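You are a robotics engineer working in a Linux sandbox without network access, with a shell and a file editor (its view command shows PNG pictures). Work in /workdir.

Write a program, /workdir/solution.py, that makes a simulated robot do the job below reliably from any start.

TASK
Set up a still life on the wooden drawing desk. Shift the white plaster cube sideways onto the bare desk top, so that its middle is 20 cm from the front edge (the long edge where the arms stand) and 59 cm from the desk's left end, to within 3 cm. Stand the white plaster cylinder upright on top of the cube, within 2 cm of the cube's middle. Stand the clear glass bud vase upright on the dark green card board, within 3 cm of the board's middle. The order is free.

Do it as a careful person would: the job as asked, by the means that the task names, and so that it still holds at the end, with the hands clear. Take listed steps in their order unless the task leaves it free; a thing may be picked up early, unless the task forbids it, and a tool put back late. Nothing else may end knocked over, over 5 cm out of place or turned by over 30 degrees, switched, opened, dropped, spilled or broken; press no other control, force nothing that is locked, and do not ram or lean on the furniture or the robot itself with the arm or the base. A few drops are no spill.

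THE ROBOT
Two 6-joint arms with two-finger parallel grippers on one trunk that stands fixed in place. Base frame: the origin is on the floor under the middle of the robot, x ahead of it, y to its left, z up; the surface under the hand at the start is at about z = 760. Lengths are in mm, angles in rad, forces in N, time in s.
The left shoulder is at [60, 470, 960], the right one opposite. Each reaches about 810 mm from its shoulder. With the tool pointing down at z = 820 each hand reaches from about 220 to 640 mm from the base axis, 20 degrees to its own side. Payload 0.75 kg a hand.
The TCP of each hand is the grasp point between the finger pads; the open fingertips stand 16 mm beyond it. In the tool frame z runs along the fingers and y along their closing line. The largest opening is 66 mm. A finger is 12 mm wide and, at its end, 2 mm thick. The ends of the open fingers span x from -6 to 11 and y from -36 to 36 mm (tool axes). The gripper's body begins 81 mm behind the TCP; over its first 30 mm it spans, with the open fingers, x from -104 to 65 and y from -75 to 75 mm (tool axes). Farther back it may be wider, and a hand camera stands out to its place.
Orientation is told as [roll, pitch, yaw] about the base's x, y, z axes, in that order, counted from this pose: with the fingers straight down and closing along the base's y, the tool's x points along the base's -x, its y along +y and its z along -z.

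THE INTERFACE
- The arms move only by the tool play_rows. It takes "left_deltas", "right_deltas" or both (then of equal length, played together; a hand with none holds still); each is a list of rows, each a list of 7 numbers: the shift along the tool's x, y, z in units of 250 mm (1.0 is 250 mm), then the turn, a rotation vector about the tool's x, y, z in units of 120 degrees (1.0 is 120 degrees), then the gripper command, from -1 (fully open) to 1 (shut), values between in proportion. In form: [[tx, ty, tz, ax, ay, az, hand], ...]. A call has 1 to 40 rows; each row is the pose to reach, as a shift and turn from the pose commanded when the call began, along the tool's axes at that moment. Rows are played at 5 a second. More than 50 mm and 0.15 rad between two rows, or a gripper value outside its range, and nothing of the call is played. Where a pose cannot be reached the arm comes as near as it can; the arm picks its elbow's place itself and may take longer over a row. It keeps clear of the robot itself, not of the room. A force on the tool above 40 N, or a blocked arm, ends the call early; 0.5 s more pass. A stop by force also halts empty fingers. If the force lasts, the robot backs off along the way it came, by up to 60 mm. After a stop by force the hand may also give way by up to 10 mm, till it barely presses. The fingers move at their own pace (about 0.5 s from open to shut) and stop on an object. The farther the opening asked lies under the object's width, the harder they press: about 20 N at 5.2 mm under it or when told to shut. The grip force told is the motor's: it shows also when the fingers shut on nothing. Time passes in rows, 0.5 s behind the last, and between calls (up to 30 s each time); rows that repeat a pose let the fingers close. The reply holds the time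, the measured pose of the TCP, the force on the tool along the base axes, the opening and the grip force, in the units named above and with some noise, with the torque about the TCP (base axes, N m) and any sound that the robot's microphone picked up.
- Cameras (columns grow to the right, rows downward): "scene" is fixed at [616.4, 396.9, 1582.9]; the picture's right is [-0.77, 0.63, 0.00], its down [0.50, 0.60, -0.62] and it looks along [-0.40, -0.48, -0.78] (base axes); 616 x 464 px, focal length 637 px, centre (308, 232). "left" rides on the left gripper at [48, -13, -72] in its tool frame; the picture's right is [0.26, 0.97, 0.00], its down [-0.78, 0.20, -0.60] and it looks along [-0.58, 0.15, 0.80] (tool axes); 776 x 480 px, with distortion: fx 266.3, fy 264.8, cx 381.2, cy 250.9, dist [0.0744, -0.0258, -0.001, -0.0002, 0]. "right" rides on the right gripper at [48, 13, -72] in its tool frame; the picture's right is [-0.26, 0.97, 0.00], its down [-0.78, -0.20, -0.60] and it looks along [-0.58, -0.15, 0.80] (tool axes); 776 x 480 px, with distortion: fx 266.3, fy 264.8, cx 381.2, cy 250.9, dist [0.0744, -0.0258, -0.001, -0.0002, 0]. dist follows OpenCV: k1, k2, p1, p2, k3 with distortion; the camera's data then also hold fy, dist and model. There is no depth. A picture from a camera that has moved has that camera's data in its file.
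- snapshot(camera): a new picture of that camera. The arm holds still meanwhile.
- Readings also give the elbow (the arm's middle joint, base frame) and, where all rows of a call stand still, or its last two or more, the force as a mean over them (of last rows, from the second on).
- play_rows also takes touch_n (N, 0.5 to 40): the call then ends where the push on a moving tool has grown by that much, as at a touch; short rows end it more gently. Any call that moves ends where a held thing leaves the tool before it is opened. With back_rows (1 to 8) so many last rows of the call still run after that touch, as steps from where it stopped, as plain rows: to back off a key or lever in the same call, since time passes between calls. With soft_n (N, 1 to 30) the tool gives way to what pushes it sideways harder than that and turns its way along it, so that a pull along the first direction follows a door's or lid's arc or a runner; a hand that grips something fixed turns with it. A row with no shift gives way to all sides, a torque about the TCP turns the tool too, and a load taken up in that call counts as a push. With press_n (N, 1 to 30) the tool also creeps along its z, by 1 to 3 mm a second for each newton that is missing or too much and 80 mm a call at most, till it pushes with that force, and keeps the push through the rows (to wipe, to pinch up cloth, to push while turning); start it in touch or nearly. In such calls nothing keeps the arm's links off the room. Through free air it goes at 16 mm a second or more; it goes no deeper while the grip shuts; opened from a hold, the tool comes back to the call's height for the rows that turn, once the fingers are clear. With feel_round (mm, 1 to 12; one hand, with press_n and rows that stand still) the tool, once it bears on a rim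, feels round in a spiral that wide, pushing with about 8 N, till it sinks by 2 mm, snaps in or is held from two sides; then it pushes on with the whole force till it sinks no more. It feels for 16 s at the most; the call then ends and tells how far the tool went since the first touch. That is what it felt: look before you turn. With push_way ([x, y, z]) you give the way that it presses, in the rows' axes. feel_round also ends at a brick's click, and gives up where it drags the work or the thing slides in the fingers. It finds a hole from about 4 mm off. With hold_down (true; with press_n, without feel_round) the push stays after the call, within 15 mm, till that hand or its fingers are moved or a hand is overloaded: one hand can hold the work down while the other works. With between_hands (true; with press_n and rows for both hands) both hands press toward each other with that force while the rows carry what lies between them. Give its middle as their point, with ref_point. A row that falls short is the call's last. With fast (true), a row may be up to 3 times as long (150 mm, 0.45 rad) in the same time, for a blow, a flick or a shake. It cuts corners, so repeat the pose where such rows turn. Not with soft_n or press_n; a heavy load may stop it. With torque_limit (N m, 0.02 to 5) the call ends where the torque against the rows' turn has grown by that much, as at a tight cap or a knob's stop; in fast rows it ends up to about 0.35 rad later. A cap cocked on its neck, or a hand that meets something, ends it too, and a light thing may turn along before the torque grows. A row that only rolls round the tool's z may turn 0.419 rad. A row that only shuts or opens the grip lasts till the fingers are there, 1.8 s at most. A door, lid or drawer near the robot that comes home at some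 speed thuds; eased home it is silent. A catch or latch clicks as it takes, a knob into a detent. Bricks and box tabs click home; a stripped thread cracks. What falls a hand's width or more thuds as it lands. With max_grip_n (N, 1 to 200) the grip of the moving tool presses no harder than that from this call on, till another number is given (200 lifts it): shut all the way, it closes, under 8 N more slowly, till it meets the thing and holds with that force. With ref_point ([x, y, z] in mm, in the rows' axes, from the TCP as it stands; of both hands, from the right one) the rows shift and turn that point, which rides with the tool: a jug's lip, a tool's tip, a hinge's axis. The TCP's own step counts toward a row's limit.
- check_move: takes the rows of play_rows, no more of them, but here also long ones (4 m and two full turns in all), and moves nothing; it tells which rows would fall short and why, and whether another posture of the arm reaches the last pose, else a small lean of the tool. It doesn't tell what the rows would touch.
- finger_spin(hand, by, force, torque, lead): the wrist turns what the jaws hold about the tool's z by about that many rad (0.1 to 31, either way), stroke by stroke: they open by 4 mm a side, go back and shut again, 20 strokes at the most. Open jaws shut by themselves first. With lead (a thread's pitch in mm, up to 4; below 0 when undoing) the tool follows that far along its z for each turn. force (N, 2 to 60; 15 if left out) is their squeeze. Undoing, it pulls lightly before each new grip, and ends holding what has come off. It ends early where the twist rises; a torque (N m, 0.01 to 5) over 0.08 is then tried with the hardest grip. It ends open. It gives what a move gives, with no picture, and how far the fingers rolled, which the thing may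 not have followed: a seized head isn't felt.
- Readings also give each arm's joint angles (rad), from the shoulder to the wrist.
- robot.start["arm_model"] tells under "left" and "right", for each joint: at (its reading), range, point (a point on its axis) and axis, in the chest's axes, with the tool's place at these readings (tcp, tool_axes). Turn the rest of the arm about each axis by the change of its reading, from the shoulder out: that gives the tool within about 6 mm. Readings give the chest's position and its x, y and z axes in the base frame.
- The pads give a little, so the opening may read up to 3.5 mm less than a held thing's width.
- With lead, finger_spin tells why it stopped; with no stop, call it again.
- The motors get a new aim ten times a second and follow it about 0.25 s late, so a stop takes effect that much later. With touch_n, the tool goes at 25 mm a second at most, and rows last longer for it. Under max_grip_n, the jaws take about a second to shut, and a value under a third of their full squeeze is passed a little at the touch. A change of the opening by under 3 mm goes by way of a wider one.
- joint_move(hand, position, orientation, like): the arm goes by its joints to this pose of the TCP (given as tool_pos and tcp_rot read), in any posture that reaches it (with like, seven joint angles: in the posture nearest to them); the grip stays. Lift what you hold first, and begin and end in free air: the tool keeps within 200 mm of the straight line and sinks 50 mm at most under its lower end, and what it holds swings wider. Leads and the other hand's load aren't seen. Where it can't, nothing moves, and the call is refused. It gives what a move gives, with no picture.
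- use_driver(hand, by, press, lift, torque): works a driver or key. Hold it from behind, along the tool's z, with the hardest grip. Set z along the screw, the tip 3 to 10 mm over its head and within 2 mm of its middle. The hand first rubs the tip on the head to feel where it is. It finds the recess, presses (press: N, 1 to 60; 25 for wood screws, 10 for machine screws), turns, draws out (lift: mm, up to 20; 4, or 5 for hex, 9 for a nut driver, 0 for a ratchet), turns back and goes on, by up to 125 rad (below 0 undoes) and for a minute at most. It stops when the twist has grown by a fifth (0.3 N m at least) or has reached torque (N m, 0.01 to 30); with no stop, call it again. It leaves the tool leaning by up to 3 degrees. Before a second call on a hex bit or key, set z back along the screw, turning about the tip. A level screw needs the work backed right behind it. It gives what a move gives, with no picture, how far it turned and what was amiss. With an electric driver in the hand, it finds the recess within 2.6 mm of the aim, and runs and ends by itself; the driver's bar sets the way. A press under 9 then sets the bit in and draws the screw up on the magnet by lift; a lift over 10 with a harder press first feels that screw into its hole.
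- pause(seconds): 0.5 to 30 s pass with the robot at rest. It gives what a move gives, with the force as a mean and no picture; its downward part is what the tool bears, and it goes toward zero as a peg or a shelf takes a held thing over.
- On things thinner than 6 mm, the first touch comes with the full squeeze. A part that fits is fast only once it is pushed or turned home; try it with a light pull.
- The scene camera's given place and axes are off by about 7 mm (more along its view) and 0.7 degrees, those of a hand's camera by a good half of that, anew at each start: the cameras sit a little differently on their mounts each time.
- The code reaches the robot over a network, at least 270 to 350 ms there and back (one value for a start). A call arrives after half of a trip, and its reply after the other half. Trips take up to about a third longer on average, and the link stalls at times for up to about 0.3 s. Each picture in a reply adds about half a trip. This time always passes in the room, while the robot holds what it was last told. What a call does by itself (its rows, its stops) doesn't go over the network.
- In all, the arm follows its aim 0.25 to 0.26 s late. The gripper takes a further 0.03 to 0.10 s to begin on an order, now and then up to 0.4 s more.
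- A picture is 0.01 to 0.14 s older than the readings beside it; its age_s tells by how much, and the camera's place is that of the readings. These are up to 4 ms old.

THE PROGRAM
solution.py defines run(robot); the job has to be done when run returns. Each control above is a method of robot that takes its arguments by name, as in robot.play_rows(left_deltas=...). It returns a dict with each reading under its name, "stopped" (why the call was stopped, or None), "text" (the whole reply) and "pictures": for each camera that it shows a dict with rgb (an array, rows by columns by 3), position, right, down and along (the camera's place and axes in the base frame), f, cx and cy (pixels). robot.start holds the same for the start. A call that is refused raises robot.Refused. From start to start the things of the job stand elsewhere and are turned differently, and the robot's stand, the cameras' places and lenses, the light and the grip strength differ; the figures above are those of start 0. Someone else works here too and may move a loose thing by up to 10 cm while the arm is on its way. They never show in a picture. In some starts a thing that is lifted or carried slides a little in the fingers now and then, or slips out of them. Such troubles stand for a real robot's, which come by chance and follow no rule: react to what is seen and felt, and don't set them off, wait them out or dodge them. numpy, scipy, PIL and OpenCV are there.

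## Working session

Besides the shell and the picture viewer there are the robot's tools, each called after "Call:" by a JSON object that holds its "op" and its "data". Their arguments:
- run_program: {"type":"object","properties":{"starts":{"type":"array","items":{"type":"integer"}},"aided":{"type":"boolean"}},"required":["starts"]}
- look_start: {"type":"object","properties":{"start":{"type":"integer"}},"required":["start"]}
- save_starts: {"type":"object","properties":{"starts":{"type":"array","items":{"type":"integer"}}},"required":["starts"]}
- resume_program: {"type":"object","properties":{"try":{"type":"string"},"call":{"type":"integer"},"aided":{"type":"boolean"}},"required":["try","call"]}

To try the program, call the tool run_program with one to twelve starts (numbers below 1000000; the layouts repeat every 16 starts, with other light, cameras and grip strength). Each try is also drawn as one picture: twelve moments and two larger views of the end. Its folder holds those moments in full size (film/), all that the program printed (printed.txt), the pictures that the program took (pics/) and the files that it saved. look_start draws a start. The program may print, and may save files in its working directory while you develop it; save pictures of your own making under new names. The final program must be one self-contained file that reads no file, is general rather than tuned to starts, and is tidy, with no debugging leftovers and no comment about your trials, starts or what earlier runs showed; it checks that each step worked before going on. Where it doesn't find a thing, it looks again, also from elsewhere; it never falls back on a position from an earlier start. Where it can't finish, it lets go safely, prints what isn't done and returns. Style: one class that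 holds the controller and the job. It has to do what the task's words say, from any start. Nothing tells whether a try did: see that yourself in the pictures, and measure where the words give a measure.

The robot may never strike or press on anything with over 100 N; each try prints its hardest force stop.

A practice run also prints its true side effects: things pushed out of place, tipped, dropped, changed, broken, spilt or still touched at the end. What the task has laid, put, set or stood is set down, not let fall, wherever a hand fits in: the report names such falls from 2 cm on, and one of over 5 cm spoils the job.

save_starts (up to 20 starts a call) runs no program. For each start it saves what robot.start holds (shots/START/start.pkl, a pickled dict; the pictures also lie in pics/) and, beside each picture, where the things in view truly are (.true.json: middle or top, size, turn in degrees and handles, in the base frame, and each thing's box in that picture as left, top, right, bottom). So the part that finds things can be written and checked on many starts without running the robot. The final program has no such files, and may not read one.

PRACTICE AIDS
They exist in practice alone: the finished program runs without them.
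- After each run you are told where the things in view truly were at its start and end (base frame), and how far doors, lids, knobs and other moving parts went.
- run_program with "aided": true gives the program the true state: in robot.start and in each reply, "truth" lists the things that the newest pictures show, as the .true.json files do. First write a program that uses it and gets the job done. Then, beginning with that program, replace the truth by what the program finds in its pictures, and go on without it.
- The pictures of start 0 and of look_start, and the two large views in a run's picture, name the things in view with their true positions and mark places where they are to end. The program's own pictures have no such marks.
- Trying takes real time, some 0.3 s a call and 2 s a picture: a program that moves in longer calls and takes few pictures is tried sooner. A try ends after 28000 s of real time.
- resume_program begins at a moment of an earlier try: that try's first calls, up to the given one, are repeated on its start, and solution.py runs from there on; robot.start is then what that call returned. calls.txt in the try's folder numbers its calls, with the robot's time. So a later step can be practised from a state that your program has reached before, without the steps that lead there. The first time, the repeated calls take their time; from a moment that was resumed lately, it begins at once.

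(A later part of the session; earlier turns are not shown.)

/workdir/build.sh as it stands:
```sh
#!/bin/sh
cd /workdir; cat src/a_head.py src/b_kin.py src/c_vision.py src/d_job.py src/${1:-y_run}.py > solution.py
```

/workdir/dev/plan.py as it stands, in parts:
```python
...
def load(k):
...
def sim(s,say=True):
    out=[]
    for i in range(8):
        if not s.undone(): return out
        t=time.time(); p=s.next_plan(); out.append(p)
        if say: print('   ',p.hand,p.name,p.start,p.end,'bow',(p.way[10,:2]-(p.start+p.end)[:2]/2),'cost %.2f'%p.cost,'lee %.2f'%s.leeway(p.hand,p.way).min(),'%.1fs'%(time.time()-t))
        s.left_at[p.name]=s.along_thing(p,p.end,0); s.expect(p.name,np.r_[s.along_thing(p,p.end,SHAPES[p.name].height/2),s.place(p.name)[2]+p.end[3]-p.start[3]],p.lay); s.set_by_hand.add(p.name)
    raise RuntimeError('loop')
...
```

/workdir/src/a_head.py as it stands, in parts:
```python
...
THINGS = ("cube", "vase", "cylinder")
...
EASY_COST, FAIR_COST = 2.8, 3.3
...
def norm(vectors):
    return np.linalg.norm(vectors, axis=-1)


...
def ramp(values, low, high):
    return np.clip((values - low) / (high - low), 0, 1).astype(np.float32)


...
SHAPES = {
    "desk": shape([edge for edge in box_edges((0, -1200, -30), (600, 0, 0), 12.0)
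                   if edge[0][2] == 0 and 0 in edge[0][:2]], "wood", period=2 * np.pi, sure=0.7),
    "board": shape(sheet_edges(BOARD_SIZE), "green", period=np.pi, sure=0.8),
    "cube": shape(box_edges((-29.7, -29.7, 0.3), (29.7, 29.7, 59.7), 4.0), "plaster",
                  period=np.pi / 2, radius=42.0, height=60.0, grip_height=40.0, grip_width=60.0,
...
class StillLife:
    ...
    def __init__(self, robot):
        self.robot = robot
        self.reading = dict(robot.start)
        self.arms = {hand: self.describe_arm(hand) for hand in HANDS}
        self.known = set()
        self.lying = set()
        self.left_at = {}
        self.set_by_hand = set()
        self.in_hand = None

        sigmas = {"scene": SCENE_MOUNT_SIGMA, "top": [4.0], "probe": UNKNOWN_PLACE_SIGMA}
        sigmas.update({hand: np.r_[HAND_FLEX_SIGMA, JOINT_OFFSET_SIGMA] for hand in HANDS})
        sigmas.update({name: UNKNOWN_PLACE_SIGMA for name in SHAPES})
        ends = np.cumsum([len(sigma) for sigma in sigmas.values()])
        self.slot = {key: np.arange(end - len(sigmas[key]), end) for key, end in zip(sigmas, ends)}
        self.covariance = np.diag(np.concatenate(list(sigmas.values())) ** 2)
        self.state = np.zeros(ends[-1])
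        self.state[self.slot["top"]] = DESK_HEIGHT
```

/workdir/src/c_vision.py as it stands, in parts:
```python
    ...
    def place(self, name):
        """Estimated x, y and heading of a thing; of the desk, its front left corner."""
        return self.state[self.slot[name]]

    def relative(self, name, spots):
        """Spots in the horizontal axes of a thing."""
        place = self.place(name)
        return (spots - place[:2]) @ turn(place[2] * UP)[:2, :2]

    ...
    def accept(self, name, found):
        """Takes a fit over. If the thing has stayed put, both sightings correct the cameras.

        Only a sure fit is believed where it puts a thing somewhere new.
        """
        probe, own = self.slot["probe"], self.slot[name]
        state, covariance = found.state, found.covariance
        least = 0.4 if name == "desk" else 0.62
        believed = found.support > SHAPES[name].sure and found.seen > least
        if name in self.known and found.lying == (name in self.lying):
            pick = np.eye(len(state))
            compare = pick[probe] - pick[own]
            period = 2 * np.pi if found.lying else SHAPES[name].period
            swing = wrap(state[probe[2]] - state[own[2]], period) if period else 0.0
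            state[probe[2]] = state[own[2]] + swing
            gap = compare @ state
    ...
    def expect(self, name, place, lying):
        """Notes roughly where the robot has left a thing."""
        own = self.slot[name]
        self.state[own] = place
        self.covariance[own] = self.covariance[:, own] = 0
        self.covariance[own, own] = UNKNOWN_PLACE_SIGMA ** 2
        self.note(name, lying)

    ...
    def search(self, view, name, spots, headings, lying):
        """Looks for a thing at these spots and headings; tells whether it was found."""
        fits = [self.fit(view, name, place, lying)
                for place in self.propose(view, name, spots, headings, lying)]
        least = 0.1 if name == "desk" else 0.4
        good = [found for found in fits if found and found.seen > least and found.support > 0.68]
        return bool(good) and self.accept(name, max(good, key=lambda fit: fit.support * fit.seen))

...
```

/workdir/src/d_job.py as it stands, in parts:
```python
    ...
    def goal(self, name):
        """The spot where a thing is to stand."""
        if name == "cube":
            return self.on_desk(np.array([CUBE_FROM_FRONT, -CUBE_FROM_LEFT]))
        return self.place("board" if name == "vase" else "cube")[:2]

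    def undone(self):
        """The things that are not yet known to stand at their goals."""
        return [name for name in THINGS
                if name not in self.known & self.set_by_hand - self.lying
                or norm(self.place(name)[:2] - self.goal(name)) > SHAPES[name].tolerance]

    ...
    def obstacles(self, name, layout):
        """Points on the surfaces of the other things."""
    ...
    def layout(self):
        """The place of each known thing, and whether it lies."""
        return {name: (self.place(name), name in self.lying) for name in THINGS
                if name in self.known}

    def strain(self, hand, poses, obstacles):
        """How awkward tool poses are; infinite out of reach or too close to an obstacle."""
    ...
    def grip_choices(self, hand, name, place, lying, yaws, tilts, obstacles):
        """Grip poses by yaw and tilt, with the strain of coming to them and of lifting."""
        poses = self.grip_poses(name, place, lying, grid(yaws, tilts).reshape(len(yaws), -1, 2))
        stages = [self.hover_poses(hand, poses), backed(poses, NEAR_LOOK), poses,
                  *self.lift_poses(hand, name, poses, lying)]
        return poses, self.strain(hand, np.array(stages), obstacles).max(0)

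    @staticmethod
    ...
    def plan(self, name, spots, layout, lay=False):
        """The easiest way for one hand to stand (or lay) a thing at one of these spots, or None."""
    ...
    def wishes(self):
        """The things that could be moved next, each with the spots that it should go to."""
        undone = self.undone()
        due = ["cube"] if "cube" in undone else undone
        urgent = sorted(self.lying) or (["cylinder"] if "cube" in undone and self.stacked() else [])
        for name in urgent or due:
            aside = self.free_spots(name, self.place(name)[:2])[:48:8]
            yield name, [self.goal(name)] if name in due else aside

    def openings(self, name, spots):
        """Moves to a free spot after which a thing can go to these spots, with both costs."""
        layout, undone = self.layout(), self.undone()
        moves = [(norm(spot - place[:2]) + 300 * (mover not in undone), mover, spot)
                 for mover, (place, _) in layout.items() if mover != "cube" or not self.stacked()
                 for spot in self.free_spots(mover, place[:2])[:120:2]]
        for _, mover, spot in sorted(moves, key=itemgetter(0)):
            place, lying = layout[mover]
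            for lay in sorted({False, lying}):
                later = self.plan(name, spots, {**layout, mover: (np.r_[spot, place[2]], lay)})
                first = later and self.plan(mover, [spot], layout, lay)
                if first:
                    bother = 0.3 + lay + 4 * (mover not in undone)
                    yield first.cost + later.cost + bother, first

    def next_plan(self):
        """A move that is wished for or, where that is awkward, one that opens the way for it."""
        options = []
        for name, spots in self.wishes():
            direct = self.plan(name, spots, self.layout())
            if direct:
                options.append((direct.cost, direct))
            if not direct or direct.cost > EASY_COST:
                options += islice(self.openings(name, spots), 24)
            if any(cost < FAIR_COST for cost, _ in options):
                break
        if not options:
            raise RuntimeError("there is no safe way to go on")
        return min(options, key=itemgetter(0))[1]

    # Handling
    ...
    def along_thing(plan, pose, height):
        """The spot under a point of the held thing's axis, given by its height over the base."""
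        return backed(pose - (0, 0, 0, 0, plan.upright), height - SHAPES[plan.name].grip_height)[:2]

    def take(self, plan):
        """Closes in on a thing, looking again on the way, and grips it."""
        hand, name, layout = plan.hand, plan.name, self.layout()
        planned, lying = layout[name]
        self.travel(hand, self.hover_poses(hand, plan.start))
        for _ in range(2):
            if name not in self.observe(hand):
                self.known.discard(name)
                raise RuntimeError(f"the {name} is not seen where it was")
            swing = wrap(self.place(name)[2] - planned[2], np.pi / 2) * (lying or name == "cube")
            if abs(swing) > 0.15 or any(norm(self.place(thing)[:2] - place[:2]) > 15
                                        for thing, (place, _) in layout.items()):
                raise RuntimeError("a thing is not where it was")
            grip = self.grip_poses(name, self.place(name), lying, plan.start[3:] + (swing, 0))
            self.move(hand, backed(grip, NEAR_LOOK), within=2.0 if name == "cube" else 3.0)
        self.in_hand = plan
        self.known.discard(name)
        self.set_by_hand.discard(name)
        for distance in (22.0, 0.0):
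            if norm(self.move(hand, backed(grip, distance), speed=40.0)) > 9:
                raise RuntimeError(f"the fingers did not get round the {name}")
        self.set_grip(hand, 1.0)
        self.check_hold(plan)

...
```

```bash
cd /workdir && cat dev/plan.py; echo ----; grep -h -B0 "not where it was\|not seen where" runs/0{0[5-9],1[0-6]}*/printed.txt | sort | uniq -c; for d in $(grep -l "not where it was\|not seen where" runs/0{0[5-9],1[0-6]}*/printed.txt | xargs -n1 dirname); do echo $d; grep -E "PLAN|grip (left|right) 1.0" $d/dev.txt | awk '/PLAN/{if(p)print p"\n"$0; p=$0} /grip/{p=""}' | cut -c1-70; done
```

```text
import sys,time,pickle,json,glob
import numpy as np
np.set_printoptions(suppress=True,linewidth=200,precision=2)
exec(compile(''.join(open('src/'+f).read() for f in ('a_head.py','b_kin.py','c_vision.py','d_job.py')),'solution.py','exec'))
NAMES={'plaster cube':'cube','plaster cylinder':'cylinder','bud vase':'vase','mount board':'board','desk front strip':'desk'}
class Stub:
    def __init__(s,start): s.start=start
def load(k):
    s=StillLife(Stub(pickle.load(open(f'shots/{k}/start.pkl','rb')))); T={}
    for f in glob.glob(f'shots/{k}/pics/*.true.json'):
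        J=json.load(open(f)); J=J if isinstance(J,list) else J['things']
        for t in J:
            n=NAMES.get(t['name'])
            if n and n not in T and not(n=='board' and t['centre'][1]<-400):
                T[n]=np.r_[t['centre'][:2],np.radians(t.get('yaw',0))] if n!='desk' else np.r_[np.array(t['top'][:2])+[-135,685],0]
    if 'board' in T: T['board'][2]=0; T.setdefault('desk',T['board']+[-210,730,0])
    for n,p in T.items(): s.expect(n,p,False)
    return s,T
def sim(s,say=True):
    out=[]
    for i in range(8):
        if not s.undone(): return out
        t=time.time(); p=s.next_plan(); out.append(p)
        if say: print('   ',p.hand,p.name,p.start,p.end,'bow',(p.way[10,:2]-(p.start+p.end)[:2]/2),'cost %.2f'%p.cost,'lee %.2f'%s.leeway(p.hand,p.way).min(),'%.1fs'%(time.time()-t))
        s.left_at[p.name]=s.along_thing(p,p.end,0); s.expect(p.name,np.r_[s.along_thing(p,p.end,SHAPES[p.name].height/2),s.place(p.name)[2]+p.end[3]-p.start[3]],p.lay); s.set_by_hand.add(p.name)
    raise RuntimeError('loop')
if __name__=='__main__':
  for k in range(16):
    s,T=load(k); print(k,{n:p.round(1).tolist() for n,p in T.items() if n in THINGS})
    if len(T)<5: continue
    try: sim(s)
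    except RuntimeError as e: print('   FAIL',e)
----
     14 --
      4 Trouble: a thing is not where it was.
      1 Trouble: the cube is not seen where it was.
      6 Trouble: the cylinder is not seen where it was.
      1 Trouble: the cylinder is not where it was.
      1 Trouble: the place for the cylinder is not where it was.
     15 Trouble: the vase is not seen where it was.
runs/006_start0
108 PLAN left cylinder [355.16 182.99 826.87   0.     0.52] [476.81 -1
137 PLAN left cylinder [413.71 227.57 826.36   0.2    0.52] [475.6  -1
runs/007_start5
109 PLAN left cylinder [379.56  61.12 827.07  -0.6    0.44] [470.95 -2
130 PLAN right cylinder [307.9  128.87 826.23   1.2    0.44] [469.64 -
runs/007_start6
156 PLAN left cylinder [335.51 171.43 827.53  -1.8    0.35] [428.36  2
176 PLAN right vase [ 426.66 -106.05  879.45   -0.6     0.35] [ 449.04
runs/007_start8
110 PLAN right cube [423.05  54.99 798.51   0.3    0.61] [416.57 -17.3
126 PLAN right cube [ 426.4  -157.95  800.44    0.      0.61] [417.04 
runs/008_start14
114 PLAN left cylinder [402.31 128.44 827.31   0.     0.44] [472.19 -1
135 PLAN left cylinder [414.49  38.02 826.91  -0.8    0.44] [471.09 -1
runs/009_start11
115 PLAN left vase [473.58 122.   877.47  -1.4    0.79] [ 429.56 -108.
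128 PLAN left vase [472.46 121.53 877.87  -1.4    0.79] [ 428.59 -109.
128 PLAN left vase [472.46 121.53 877.87  -1.4    0.79] [ 428.59 -109.
140 PLAN left vase [472.33 121.39 878.18  -1.4    0.79] [ 428.28 -109.
140 PLAN left vase [472.33 121.39 878.18  -1.4    0.79] [ 428.28 -109.
153 PLAN left vase [472.19 121.3  878.33  -1.4    0.79] [ 428.18 -109.
153 PLAN left vase [472.19 121.3  878.33  -1.4    0.79] [ 428.18 -109.
165 PLAN left vase [472.09 121.11 878.48  -1.4    0.79] [ 427.95 -109.
165 PLAN left vase [472.09 121.11 878.48  -1.4    0.79] [ 427.95 -109.
177 PLAN left vase [471.99 121.29 878.66  -1.4    0.79] [ 427.85 -109.
177 PLAN left vase [471.99 121.29 878.66  -1.4    0.79] [ 427.85 -109.
188 PLAN left vase [471.98 121.1  878.82  -1.4    0.79] [ 427.84 -109.
runs/009_start13
115 PLAN right vase [428.87  95.21 876.29   1.     0.7 ] [ 435.13 -162
124 PLAN right vase [429.83  94.55 877.02   1.     0.7 ] [ 436.02 -161
124 PLAN right vase [429.83  94.55 877.02   1.     0.7 ] [ 436.02 -161
137 PLAN right vase [429.44  94.6  876.98   1.     0.7 ] [ 436.17 -160
137 PLAN right vase [429.44  94.6  876.98   1.     0.7 ] [ 436.17 -160
150 PLAN right vase [429.6   94.39 877.1    1.     0.7 ] [ 436.33 -160
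150 PLAN right vase [429.6   94.39 877.1    1.     0.7 ] [ 436.33 -160
162 PLAN right vase [429.32  94.52 877.17   1.     0.7 ] [ 436.38 -160
162 PLAN right vase [429.32  94.52 877.17   1.     0.7 ] [ 436.38 -160
175 PLAN right vase [429.71  94.65 877.27   1.     0.7 ] [ 436.48 -160
175 PLAN right vase [429.71  94.65 877.27   1.     0.7 ] [ 436.48 -160
188 PLAN right vase [429.82  94.39 877.28   1.     0.7 ] [ 436.51 -160
runs/011_start7
169 PLAN left cylinder [266.16 172.03 826.85  -1.8    0.52] [421.42 -1
197 PLAN left cylinder [295.36 251.55 826.23  -1.8    0.52] [420.19 -1
runs/012_start15
418 PLAN left cylinder [414.69 169.66 826.28  -1.2    0.35] [436.28  6
429 PLAN left cylinder [443.71 239.29 826.23  -1.2    0.35] [436.29  6
runs/012_start8
165 PLAN left cylinder [404.6  112.9  827.23  -1.6    0.52] [416.02 -1
188 PLAN left cylinder [410.53 161.07 827.59  -1.4    0.52] [415.48 -1
runs/013_start10
runs/014_start17
112 PLAN left cylinder [383.44 108.54 828.13  -1.6    0.61] [472.36 -2
135 PLAN left vase [523.96 203.55 878.25  -1.     0.52] [340.81 -78.74
runs/015_start38
230 PLAN left cylinder [335.98 172.21 828.76  -1.6    0.44] [428.06  2
241 PLAN left cylinder [309.34  86.89 828.13  -0.4    0.44] [428.53  2
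runs/016_start40
168 PLAN left cylinder [406.14 112.51 827.26  -1.6    0.52] [416.14 -1
180 PLAN left cylinder [463.48 177.51 827.6   -1.4    0.52] [415.51 -1
runs/016_start48
226 PLAN left cylinder [355.16 184.74 828.27  -1.6    0.61] [475.09 -1
238 PLAN left cylinder [317.63 136.2  828.    -1.6    0.61] [475.19 -1
```

```bash
cd /workdir && cat > dev/moved.py <<'E'
import sys,copy
sys.path.insert(0,'dev')
from plan import *
part=int(sys.argv[1])
for k in range(part,16,2):
    s,T=load(k); r=np.random.default_rng(k); seen=set()
    while s.undone():
        p=s.next_plan()
        if p.name not in seen:
            seen.add(p.name); N={'cylinder':8,'vase':4,'cube':2}[p.name]
            for a in r.uniform(0,6.28)+np.arange(N)*6.28/N:
                q=s.place(p.name)+np.r_[r.uniform(60,100)*np.array([np.cos(a),np.sin(a)]),r.uniform(-.4,.4)]
                if s.relative('desk',q[:2])[0]<SHAPES[p.name].radius+3 or norm(s.obstacles(p.name,s.layout())[:,:2]-q[:2]).min()<SHAPES[p.name].radius+10: continue
                c=copy.copy(s); c.state=s.state.copy(); c.covariance=s.covariance.copy()
                for a_ in ('known','lying','left_at','set_by_hand'): setattr(c,a_,copy.copy(getattr(s,a_)))
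                c.expect(p.name,q,False); lay={n:c.place(n).round(2).tolist() for n in THINGS}; done=sorted(c.set_by_hand); t=time.time()
                try: o=sim(c,False); res='OK %d %.2f'%(len(o),max(x.cost for x in o))
                except RuntimeError as e: res='FAIL '+str(e)
                print(k,p.name,res,'%.0fs'%(time.time()-t),'|',json.dumps([k,lay,done]),flush=True)
        s.left_at[p.name]=s.along_thing(p,p.end,0); s.expect(p.name,np.r_[s.along_thing(p,p.end,SHAPES[p.name].height/2),s.place(p.name)[2]+p.end[3]-p.start[3]],p.lay); s.set_by_hand.add(p.name)
E
export OMP_NUM_THREADS=1 OPENBLAS_NUM_THREADS=1; (python3 dev/moved.py 0 > /tmp/m0.txt 2>&1 & python3 dev/moved.py 1 > /tmp/m1.txt 2>&1; wait); cat /tmp/m[01].txt | awk '{print $2,$3}' | sort | uniq -c; grep -h FAIL /tmp/m[01].txt
```

```text
Still running in the background as job /tmp/bash_jobs.1000/bb43a3e6a90e (pid 5299).
```

```bash
cat /tmp/bash_jobs.1000/bb43a3e6a90e/stdout | sed 's/there is no safe way to go on//'; cat /tmp/m[01].txt | awk '$3=="OK" && $5>3.3' | cut -c1-160
```

```text
     32 cube OK
    101 cylinder OK
      1 vase FAIL
     49 vase OK
11 vase FAIL loop 71s | [11, {"cube": [420.0, 30.0, -1.57], "vase": [501.51, 41.99, -0.72], "cylinder": [420.0, 30.0, -1.5]}, ["cube", "cylinder"]]
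2 vase OK 2 4.20 5s | [2, {"cube": [420.0, 30.0, -1.57], "vase": [613.41, 75.31, 1.81], "cylinder": [420.0, 30.0, -0.21]}, ["cube", "cylinder"]]
4 vase OK 2 3.94 7s | [4, {"cube": [420.0, 30.0, -1.57], "vase": [491.85, 77.7, -0.25], "cylinder": [420.0, 30.0, -2.58]}, ["cube", "cylinder"]]
15 vase OK 2 3.49 12s | [15, {"cube": [420.0, 80.0, -1.74], "vase": [395.83, 243.57, 3.24], "cylinder": [311.0, 182.0, -0.49]}, ["cube"]]
```

```bash
cd /workdir && cat > dev/one.py <<'E'
import sys
sys.path.insert(0,'dev')
from plan import *
for arg in sys.argv[1:]:
    k,lay,done=json.loads(arg); s,T=load(k); print(arg)
    for n,p in lay.items(): s.expect(n,np.array(p),False)
    s.set_by_hand=set(done)
    try: sim(s)
    except RuntimeError as e: print('FAIL',e)
E
python3 dev/one.py '[11, {"cube": [420.0, 30.0, -1.57], "vase": [501.51, 41.99, -0.72], "cylinder": [420.0, 30.0, -1.5]}, ["cube", "cylinder"]]' | sed 's/bow.*cost/cost/'
```

```text
[11, {"cube": [420.0, 30.0, -1.57], "vase": [501.51, 41.99, -0.72], "cylinder": [420.0, 30.0, -1.5]}, ["cube", "cylinder"]]
    left cylinder [420.    30.   888.    -0.4    0.35] [440.   170.   828.    -0.4    0.35] cost 0.81 lee 0.30 13.1s
    left cylinder [440.   170.   828.    -0.4    0.35] [420.    30.   888.    -0.4    0.35] cost 0.69 lee 0.28 7.2s
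    left cylinder [420.    30.   888.    -0.4    0.35] [440.   170.   828.    -0.4    0.35] cost 0.81 lee 0.30 13.2s
    left cylinder [440.   170.   828.    -0.4    0.35] [420.    30.   888.    -0.4    0.35] cost 0.69 lee 0.28 7.5s
    left cylinder [420.    30.   888.    -0.4    0.35] [440.   170.   828.    -0.4    0.35] cost 0.81 lee 0.30 13.5s
    left cylinder [440.   170.   828.    -0.4    0.35] [420.    30.   888.    -0.4    0.35] cost 0.69 lee 0.28 7.3s
    left cylinder [420.    30.   888.    -0.4    0.35] [440.   170.   828.    -0.4    0.35] cost 0.81 lee 0.30 13.2s
    left cylinder [440.   170.   828.    -0.4    0.35] [420.    30.   888.    -0.4    0.35] cost 0.69 lee 0.28 7.6s
FAIL loop
```

```bash
cd /workdir && python3 - <<'E'
def sub(f,a,b):
    t=open(f).read(); assert t.count(a)==1,(f,a,t.count(a)); open(f,'w').write(t.replace(a,b))
A,B,C,D=('src/a_head.py','src/b_kin.py','src/c_vision.py','src/d_job.py')
sub(A,'        self.in_hand = None\n','        self.in_hand = None\n        self.favoured = None\n')
sub(D,'''        due = ["cube"] if "cube" in undone else undone
''','''        due = [name for name in undone if name != "cylinder" or "cube" not in undone]
        due.sort(key=lambda name: name != self.favoured)
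''')
sub(D,'''        """A move that is wished for or, where that is awkward, one that opens the way for it."""
''','''        """A move that is wished for or, where that is awkward, one that opens the way for it.

        A thing for whose sake another has to leave its goal is favoured from then on.
        """
''')
sub(D,'''                options.append((direct.cost, direct))
''','''                options.append((direct.cost, direct, name))
''')
sub(D,'''            if any(cost < FAIR_COST for cost, _ in options):
''','''            if any(cost < FAIR_COST or name == self.favoured for cost, _, _ in options):
''')
sub(D,'''        return min(options, key=itemgetter(0))[1]
''','''        _, plan, name = min(options, key=itemgetter(0))
        if plan.name not in self.undone():
            self.favoured = name
        return plan
''')
sub(D,'yield first.cost + later.cost + bother, first\n','yield first.cost + later.cost + bother, first, name\n')
E
python3 dev/one.py '[11, {"cube": [420.0, 30.0, -1.57], "vase": [501.51, 41.99, -0.72], "cylinder": [420.0, 30.0, -1.5]}, ["cube", "cylinder"]]' | sed 's/bow.*cost/cost/'
cat > dev/slip.py <<'E'
import sys,copy
sys.path.insert(0,'dev')
from plan import *
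part=int(sys.argv[1])
for k in range(part,16,2):
    s,T=load(k); r=np.random.default_rng(k)
    while s.undone():
        p=s.next_plan()
        for i in {'cube':[r.integers(3,10),r.integers(10,19)],'cylinder':[r.integers(3,8),r.integers(8,12),r.integers(12,15),15,16,17],'vase':[]}[p.name]:
                q=np.r_[p.way[i,:2]+r.normal(0,6,2),s.place(p.name)[2]+r.normal(0,.3)]
                if norm(s.obstacles(p.name,s.layout())[:,:2]-q[:2]).min()<SHAPES[p.name].radius+1 or p.name=='cylinder' and norm(q[:2]-s.place('cube')[:2])<45: continue
                c=copy.copy(s); c.state=s.state.copy(); c.covariance=s.covariance.copy()
                for a_ in ('known','lying','left_at','set_by_hand'): setattr(c,a_,copy.copy(getattr(s,a_)))
                c.expect(p.name,q,False); lay={n:c.place(n).round(2).tolist() for n in THINGS}; done=sorted(c.set_by_hand); t=time.time()
                try: o=sim(c,False); res='OK %d %.2f'%(len(o),max(x.cost for x in o))
                except RuntimeError as e: res='FAIL '+str(e)
                print(k,p.name,res,'%.0fs'%(time.time()-t),'|',json.dumps([k,lay,done]),flush=True)
        s.left_at[p.name]=s.along_thing(p,p.end,0); s.expect(p.name,np.r_[s.along_thing(p,p.end,SHAPES[p.name].height/2),s.place(p.name)[2]+p.end[3]-p.start[3]],p.lay); s.set_by_hand.add(p.name)
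E
export OMP_NUM_THREADS=1 OPENBLAS_NUM_THREADS=1; (python3 dev/slip.py 0 > /tmp/s0.txt 2>&1 & python3 dev/slip.py 1 > /tmp/s1.txt 2>&1; wait); cat /tmp/s[01].txt | awk '{print $2,$3}' | sort | uniq -c; grep -h FAIL /tmp/s[01].txt; cat /tmp/s[01].txt | awk '$3=="OK" && $5>3.3' | cut -c1-160
```

```text
[11, {"cube": [420.0, 30.0, -1.57], "vase": [501.51, 41.99, -0.72], "cylinder": [420.0, 30.0, -1.5]}, ["cube", "cylinder"]]
    left cylinder [420.    30.   888.    -0.4    0.35] [440.   170.   828.    -0.4    0.35] cost 0.81 lee 0.30 12.9s
    right vase [501.51  41.99 878.     0.8    0.7 ] [ 430.  -110.   880.     1.4    0.7] cost 3.31 lee 0.06 7.4s
    left cylinder [440.   170.   828.    -1.     0.35] [420.    30.   888.    -1.     0.35] cost 0.55 lee 0.33 0.2s
     32 cube OK
     37 cylinder OK
```

```bash
cd /workdir && cat > dev/near.py <<'E'
import sys,copy
sys.path.insert(0,'dev')
from plan import *
for k in map(int,sys.argv[1:]):
    r=np.random.default_rng(k)
    for vase_done in (0,1):
      for a,gap in [(a,g) for a in np.radians([30,75,110,150,190,240]) for g in (3,)]+[(r.uniform(1,3),-35),(r.uniform(1,3),15)]:
        s,T=load(k); g=s.goal('cube'); s.expect('cube',np.r_[g,-1.57],False); s.set_by_hand={'cube'}
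        if vase_done: s.expect('vase',np.r_[s.goal('vase'),0],False); s.set_by_hand.add('vase')
        u=np.array([np.cos(a),np.sin(a)])
        d=22 if gap<0 else next(d for d in range(50,120) if norm(np.maximum(np.abs(d*u)-30,0))>27+gap)
        q=np.r_[g+d*u,0]
        if norm(q[:2]-s.place('vase')[:2])<70: continue
        s.expect('cylinder',q,False); lay={n:s.place(n).round(2).tolist() for n in THINGS}; done=sorted(s.set_by_hand); t=time.time()
        try: o=sim(s,False); res='OK %d %.2f'%(len(o),max(x.cost for x in o))
        except RuntimeError as e: res='FAIL '+str(e)
        print(k,gap,res,'%.0fs'%(time.time()-t),'|',json.dumps([k,lay,done]),flush=True)
E
export OMP_NUM_THREADS=1 OPENBLAS_NUM_THREADS=1; (python3 dev/near.py 1 2 > /tmp/n0.txt 2>&1 & python3 dev/near.py 10 13 15 > /tmp/n1.txt 2>&1; wait); cat /tmp/n[01].txt | awk '{print $2,$3}' | sort | uniq -c; grep -h FAIL /tmp/n[01].txt | head -8; cat /tmp/n[01].txt | awk '$3=="OK" && ($5>3.3||$4>3)' | cut -c1-160 | head
```

```text
     10 -35 OK
     10 15 OK
     57 3 OK
1 3 OK 6 2.79 76s | [1, {"cube": [470.0, -20.0, -1.57], "vase": [525.0, 202.0, -0.28], "cylinder": [529.76, 14.5, 0.0]}, ["cube"]]
1 3 OK 5 2.03 26s | [1, {"cube": [470.0, -20.0, -1.57], "vase": [525.0, 202.0, -0.28], "cylinder": [435.5, -79.76, 0.0]}, ["cube"]]
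1 3 OK 4 2.79 64s | [1, {"cube": [470.0, -20.0, -1.57], "vase": [480.0, -160.0, 0.0], "cylinder": [529.76, 14.5, 0.0]}, ["cube", "vase"]]
15 3 OK 4 2.44 20s | [15, {"cube": [420.0, 80.0, -1.57], "vase": [458.0, 196.0, 2.86], "cylinder": [398.11, 140.14, 0.0]}, ["cube"]]
15 3 OK 4 1.93 22s | [15, {"cube": [420.0, 80.0, -1.57], "vase": [458.0, 196.0, 2.86], "cylinder": [385.5, 20.24, 0.0]}, ["cube"]]
15 -35 OK 4 1.19 22s | [15, {"cube": [420.0, 80.0, -1.57], "vase": [458.0, 196.0, 2.86], "cylinder": [403.99, 95.09, 0.0]}, ["cube"]]
```

```bash
cd /workdir && cat > dev/marg.py <<'E'
import glob,re,sys,collections
import numpy as np
R=collections.defaultdict(list)
for f in sorted(sum((glob.glob(f'runs/{a}*/dev.txt') for a in sys.argv[1:]),[])):
    name=None;n=0
    for l in open(f):
        w=l.split()
        if len(w)<3: continue
        if w[1]=='PLAN': name=w[3];n=0
        elif w[1]=='grip' and w[3]=='1.0': n=10
        elif w[1]=='transfer': n=20
        elif w[1]=='LOOK': n+=1
        elif w[2]==name and w[3]=='conf' and n in(1,2,21):
            m=re.search(r' s(\S+) v(\S+)',l); R[name,n].append((float(m[1]),float(m[2]),f.split('/')[1][9:]))
        if w[2]=='desk' and name is None and int(w[1])<5:
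            m=re.search(r' s(\S+) v(\S+)',l); R['desk',w[3]].append((float(m[1]),float(m[2]),f.split('/')[1][9:]))
for k,v in R.items():
    print(k,len(v),'support',[(a,c) for a,b,c in sorted(v)[:4]],'med',np.median([a for a,b,c in v]),'seen min',min(b for a,b,c in v))
E
python3 dev/marg.py 014 015 016
```

```text
('desk', 'DISC') 37 support [(0.78, '44'), (0.81, '20'), (0.81, '42'), (0.82, '38')] med 0.9 seen min 0.4
('desk', 'conf') 35 support [(0.72, '47'), (0.81, '44'), (0.82, '36'), (0.82, '37')] med 0.91 seen min 0.37
('cube', 1) 37 support [(0.83, '23'), (0.9, '43'), (0.92, '18'), (0.92, '22')] med 0.99 seen min 0.79
('cube', 2) 37 support [(0.79, '18'), (0.8, '22'), (0.8, '22'), (0.8, '23')] med 0.82 seen min 0.76
('cube', 21) 36 support [(0.99, '21'), (0.99, '46'), (1.0, '16'), (1.0, '17')] med 1.0 seen min 1.0
('vase', 1) 66 support [(0.81, '48'), (0.82, '37'), (0.82, '46'), (0.84, '41')] med 0.91 seen min 0.95
('vase', 2) 66 support [(0.76, '38'), (0.76, '38'), (0.77, '35'), (0.78, '19')] med 0.86 seen min 0.94
('vase', 21) 66 support [(0.77, '17'), (0.79, '28'), (0.8, '27'), (0.82, '25')] med 0.925 seen min 0.96
('cylinder', 1) 44 support [(0.79, '21'), (0.82, '37'), (0.83, '17'), (0.85, '45')] med 0.97 seen min 0.84
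('cylinder', 2) 43 support [(0.23, '40'), (0.28, '38'), (0.76, '21'), (0.8, '30')] med 0.95 seen min 0.72
('cylinder', 21) 36 support [(0.83, '41'), (0.85, '19'), (0.86, '25'), (0.88, '35')] med 0.95 seen min 0.59
```

```bash
cd /workdir && head -14 runs/016_start47/dev.txt | cut -c1-150; grep -l "^[0-9]* *4 desk DISC" runs/01[456]*/dev.txt | xargs -I{} sh -c 'echo {}; grep desk {} | head -4'; python3 dev/rep.py 016_start47 3 4 2>&1 | tail -5 | cut -c1-150
```

```text
0 LOOK 1 left [ 353.2   223.6  1062.7    -0.     -0.01]
0 LOOK 2 right [ 327.1 -135.7 1003.8    0.    -0. ]
5 travel l [350.0, 440.0, 1060.0, 0.0, -0.26] miss [1.1, 0.1, -2.6] Fz -9.2 Fn 16 w 66.2 q [1.46, -0.03, 1.79] lee 0.30
5 LOOK 3 left [ 351.1   440.1  1057.4     0.     -0.26]
5     3 desk DISC  ok s0.82 v0.44 [230.71 666.82  -0.03] [230.71 666.82  -0.03]
10 travel l [320.71, 606.82, 990.0, 0.5, -0.3] miss [-1.1, 0.4, -0.5] Fz -2.1 Fn 12 w 66.2 q [1.63, 0.01, 1.63] lee 0.31
10 LOOK 4 left [319.6  607.18 989.45   0.5   -0.3 ]
10     4 desk conf  ok s0.72 v0.41 [213.17 670.02  -0.03] [230.06 669.82  -0.03]
15 travel l [350.0, 400.0, 1000.0, -1.05, 0.0] miss [1.8, -0.1, -2.0] Fz -2.8 Fn 12 w 66.2 q [1.77, 0.03, 1.36] lee 0.47
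15 LOOK 5 left [351.8  400.01 997.95  -1.05  -0.01]
15     5 desk conf  ok s0.98 v0.35 [232.38 674.19  -0.04] [230.16 670.11  -0.02]
15     5 cylinder DISC  NO s0.41 v0.45 [413.33   6.41   0.  ] 
15     5 cube DISC  NO s1.00 v0.44 [427.98 -75.14  -0.  ] 
15     5 vase DISC  ok s0.97 v1.00 [459.71 187.21   0.  ] [459.71 187.21   0.  ]
runs/015_start38/dev.txt
6     3 desk DISC  NO s0.82 v0.40 [230.16 617.55  -0.02] 
10     4 desk DISC  ok s0.83 v0.42 [229.49 623.25  -0.03] [229.49 623.25  -0.03]
15     5 desk conf  ok s0.76 v0.41 [256.92 616.17  -0.03] [231.47 615.59  -0.02]
20     6 desk conf  ok s0.93 v0.31 [231.52 617.64  -0.01] [232.44 616.97  -0.01]
016_start47 3 left
016_start47 4 left | des ok s0.92 v0.40 [231. 671.]
```

View /workdir/view/rep.png

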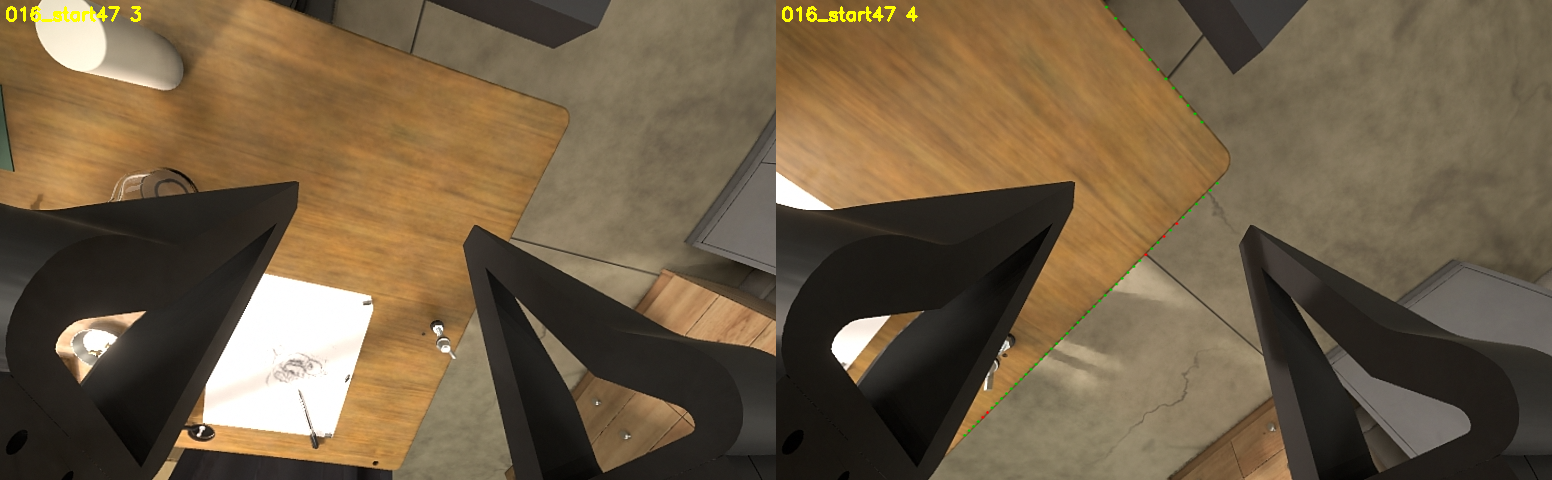

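```bash
cd /workdir && cat dev/rep.py
```

```text
import sys,time,pickle,copy,os
import numpy as np, cv2
sys.path.insert(0,'dev')
from vis import sheet
np.set_printoptions(suppress=True,linewidth=200,precision=2)
exec(compile(''.join(open('src/'+f).read() for f in ('a_head.py','b_kin.py','c_vision.py','d_job.py')),'solution.py','exec'))
class Stub:
    def __init__(s,start): s.start=start; s.cur=start
    def snapshot(s,camera): return s.cur
def overlay(im,found):
    e=found.edge
    for u,a,us,c in zip(e.pixels,found.agrees,found.usable,e.clear):
        if c: cv2.circle(im,tuple(np.int32(u*16)),12,(0,200,0) if a else (255,0,0) if us else (0,0,255),-1,cv2.LINE_AA,4)
class Dbg(StillLife):
    fits=[]
    def fit(s,*a):
        loc={}
        def tr(fr,ev,arg):
            if ev=='return' and fr.f_code.co_name=='fit' and 'agrees' in fr.f_locals: loc.update(fr.f_locals)
        sys.setprofile(tr)
        try: f=super().fit(*a)
        finally: sys.setprofile(None)
        if f:
            for k in('edge','agrees','usable','misses'): setattr(f,k,loc[k])
            s.fits.append(f)
        return f
    def accept(s,name,found):
        s.got=found; return super().accept(name,found)
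_c={}
def log(run):
    if run not in _c: _c.clear(); _c[run]=pickle.load(open(f'runs/{run}/log.pkl','rb'))
    return _c[run]
def at(run,n):
    L=log(run); R=Stub(L[0][1]); s=Dbg(R); c,r=L[n]; R.cur=r; s.reading.update(r)
    s.__dict__.update(copy.deepcopy(r['st'])); return s,s.look(c)
def show(run,n,say=True):
    s,v=at(run,n); im=v.picture['rgb'].copy(); line=f'{run} {n} {v.name}'
    for name in SHAPES:
        s.fits=[]; s.got=None; ok=s.confirm(v,name)
        f=s.got or max(s.fits,key=lambda f:f.support*f.seen,default=None)
        if f: overlay(im,f); line+=f' | {name[:3]} {"ok" if ok else "NO"} s{f.support:.2f} v{f.seen:.2f} {f.state[s.slot["probe"]][:2].round()}'
    if say: print(line)
    cv2.putText(im,f'{run} {n}',(5,20),0,.6,(255,255,0),2)
    return im,s,v
if __name__=='__main__':
    ims=[]
    for a in sys.argv[1:]:
        if '_' in a: run=a
        elif a.isdigit(): im,s,v=show(run,int(a)); ims.append(im)
        else: ims.append(np.dstack([np.uint8(v.like[a]*255)]*3))
    sheet(ims,'rep',2 if len(ims)<5 else 3, None if len(ims)<5 else 640)
```

```bash
cd /workdir && python3 - <<'E'
def sub(f,a,b):
    t=open(f).read(); assert t.count(a)==1,(f,a,t.count(a)); open(f,'w').write(t.replace(a,b))
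A,B,C,D=('src/a_head.py','src/b_kin.py','src/c_vision.py','src/d_job.py')
sub(C,'least = 0.4 if name == "desk" else 0.62','least = 0.33 if name == "desk" else 0.62')
sub(A,'        self.favoured = None\n','        self.favoured = None\n        self.bad_grips = []\n')
sub(D,'''        return poses, self.strain(hand, np.array(stages), obstacles).max(0)
''','''        doubt = sum(ramp(norm((poses - bad) * (1, 1, 1, 100, 100)), 50, 0)
                    for bad in self.bad_grips)
        return poses, self.strain(hand, np.array(stages), obstacles).max(0) + doubt
''')
sub(D,'''        """Grip poses by yaw and tilt, with the strain of coming to them and of lifting."""
''','''        """Grip poses by yaw and tilt, with the strain of coming to them and of lifting.

        Poses like those that have failed count as harder, so that another one is tried.
        """
''')
sub(D,'''                self.known.discard(name)
                raise RuntimeError(f"the {name} is not seen where it was")
''','''                self.known.discard(name)
                self.bad_grips.append(plan.start)
                raise RuntimeError(f"the {name} is not seen where it was")
''')
sub(D,'''                raise RuntimeError(f"the fingers did not get round the {name}")
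''','''                self.bad_grips.append(plan.start)
                raise RuntimeError(f"the fingers did not get round the {name}")
''')
E
python3 - <<'E'
import sys; sys.path.insert(0,'/workdir/dev')
import os; os.chdir('/workdir')
from plan import *
for k in (1,8):
    s,T=load(k)
    for name in ('cube','cylinder'):
        for i in range(4):
            p=s.plan(name,[s.goal(name)],s.layout()); print(k,name,p.hand,p.start[3:],'%.2f'%p.cost,end=' | '); s.bad_grips.append(p.start)
        print(); s.expect(name,np.r_[s.goal(name),-1.57],False)
E
./build.sh; cp -r src src_v5; awk 'length > 100' solution.py | wc -l; tail -32 solution.py; grep -nE "open\(|pickle|truth|start [0-9]|TODO|debug" solution.py
```

```text
1 cube right [1.57 0.52] 0.79 | 1 cube right [0.   0.52] 1.03 | 1 cube right [1.57 0.61] 1.63 | 1 cube right [0.   0.44] 1.95 | 
1 cylinder left [-1.6   0.61] 1.23 | 1 cylinder left [-0.2   0.61] 1.29 | 1 cylinder left [0.4  0.61] 1.35 | 1 cylinder left [0.8  0.61] 1.65 | 
8 cube right [0.   0.52] 1.34 | 8 cube right [0.   0.61] 2.32 | 8 cube right [1.57 0.7 ] 2.96 | 8 cube right [0.   0.52] 3.17 | 
8 cylinder left [-0.2   0.52] 0.81 | 8 cylinder left [-1.4   0.52] 0.88 | 8 cylinder left [-2.    0.52] 0.98 | 8 cylinder left [-0.8   0.44] 1.18 | 
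0
            self.survey(at_least=5)
        self.survey()
        if self.undone():
            self.transfer(self.next_plan())
            return False
        self.park()
        self.known -= set(THINGS) - self.observe("scene", *HANDS)
        self.survey()
        return not self.undone()

    def work(self):
        """Takes step after step, starting afresh from what is seen after each trouble."""
        troubles = 0
        for count in range(MOST_STEPS + MOST_TROUBLES_IN_A_ROW):
            try:
                if self.in_hand:
                    self.let_go()
                if count >= MOST_STEPS or troubles >= MOST_TROUBLES_IN_A_ROW:
                    self.park()
                    break
                if self.step():
                    print("The still life is set up.")
                    return
                troubles = 0
            except (RuntimeError, self.robot.Refused) as trouble:
                print(f"Trouble: {trouble}.")
                troubles += 1
        print("Not done, or not seen in place:", ", ".join(self.undone() or THINGS))


def run(robot):
    StillLife(robot).work()
```

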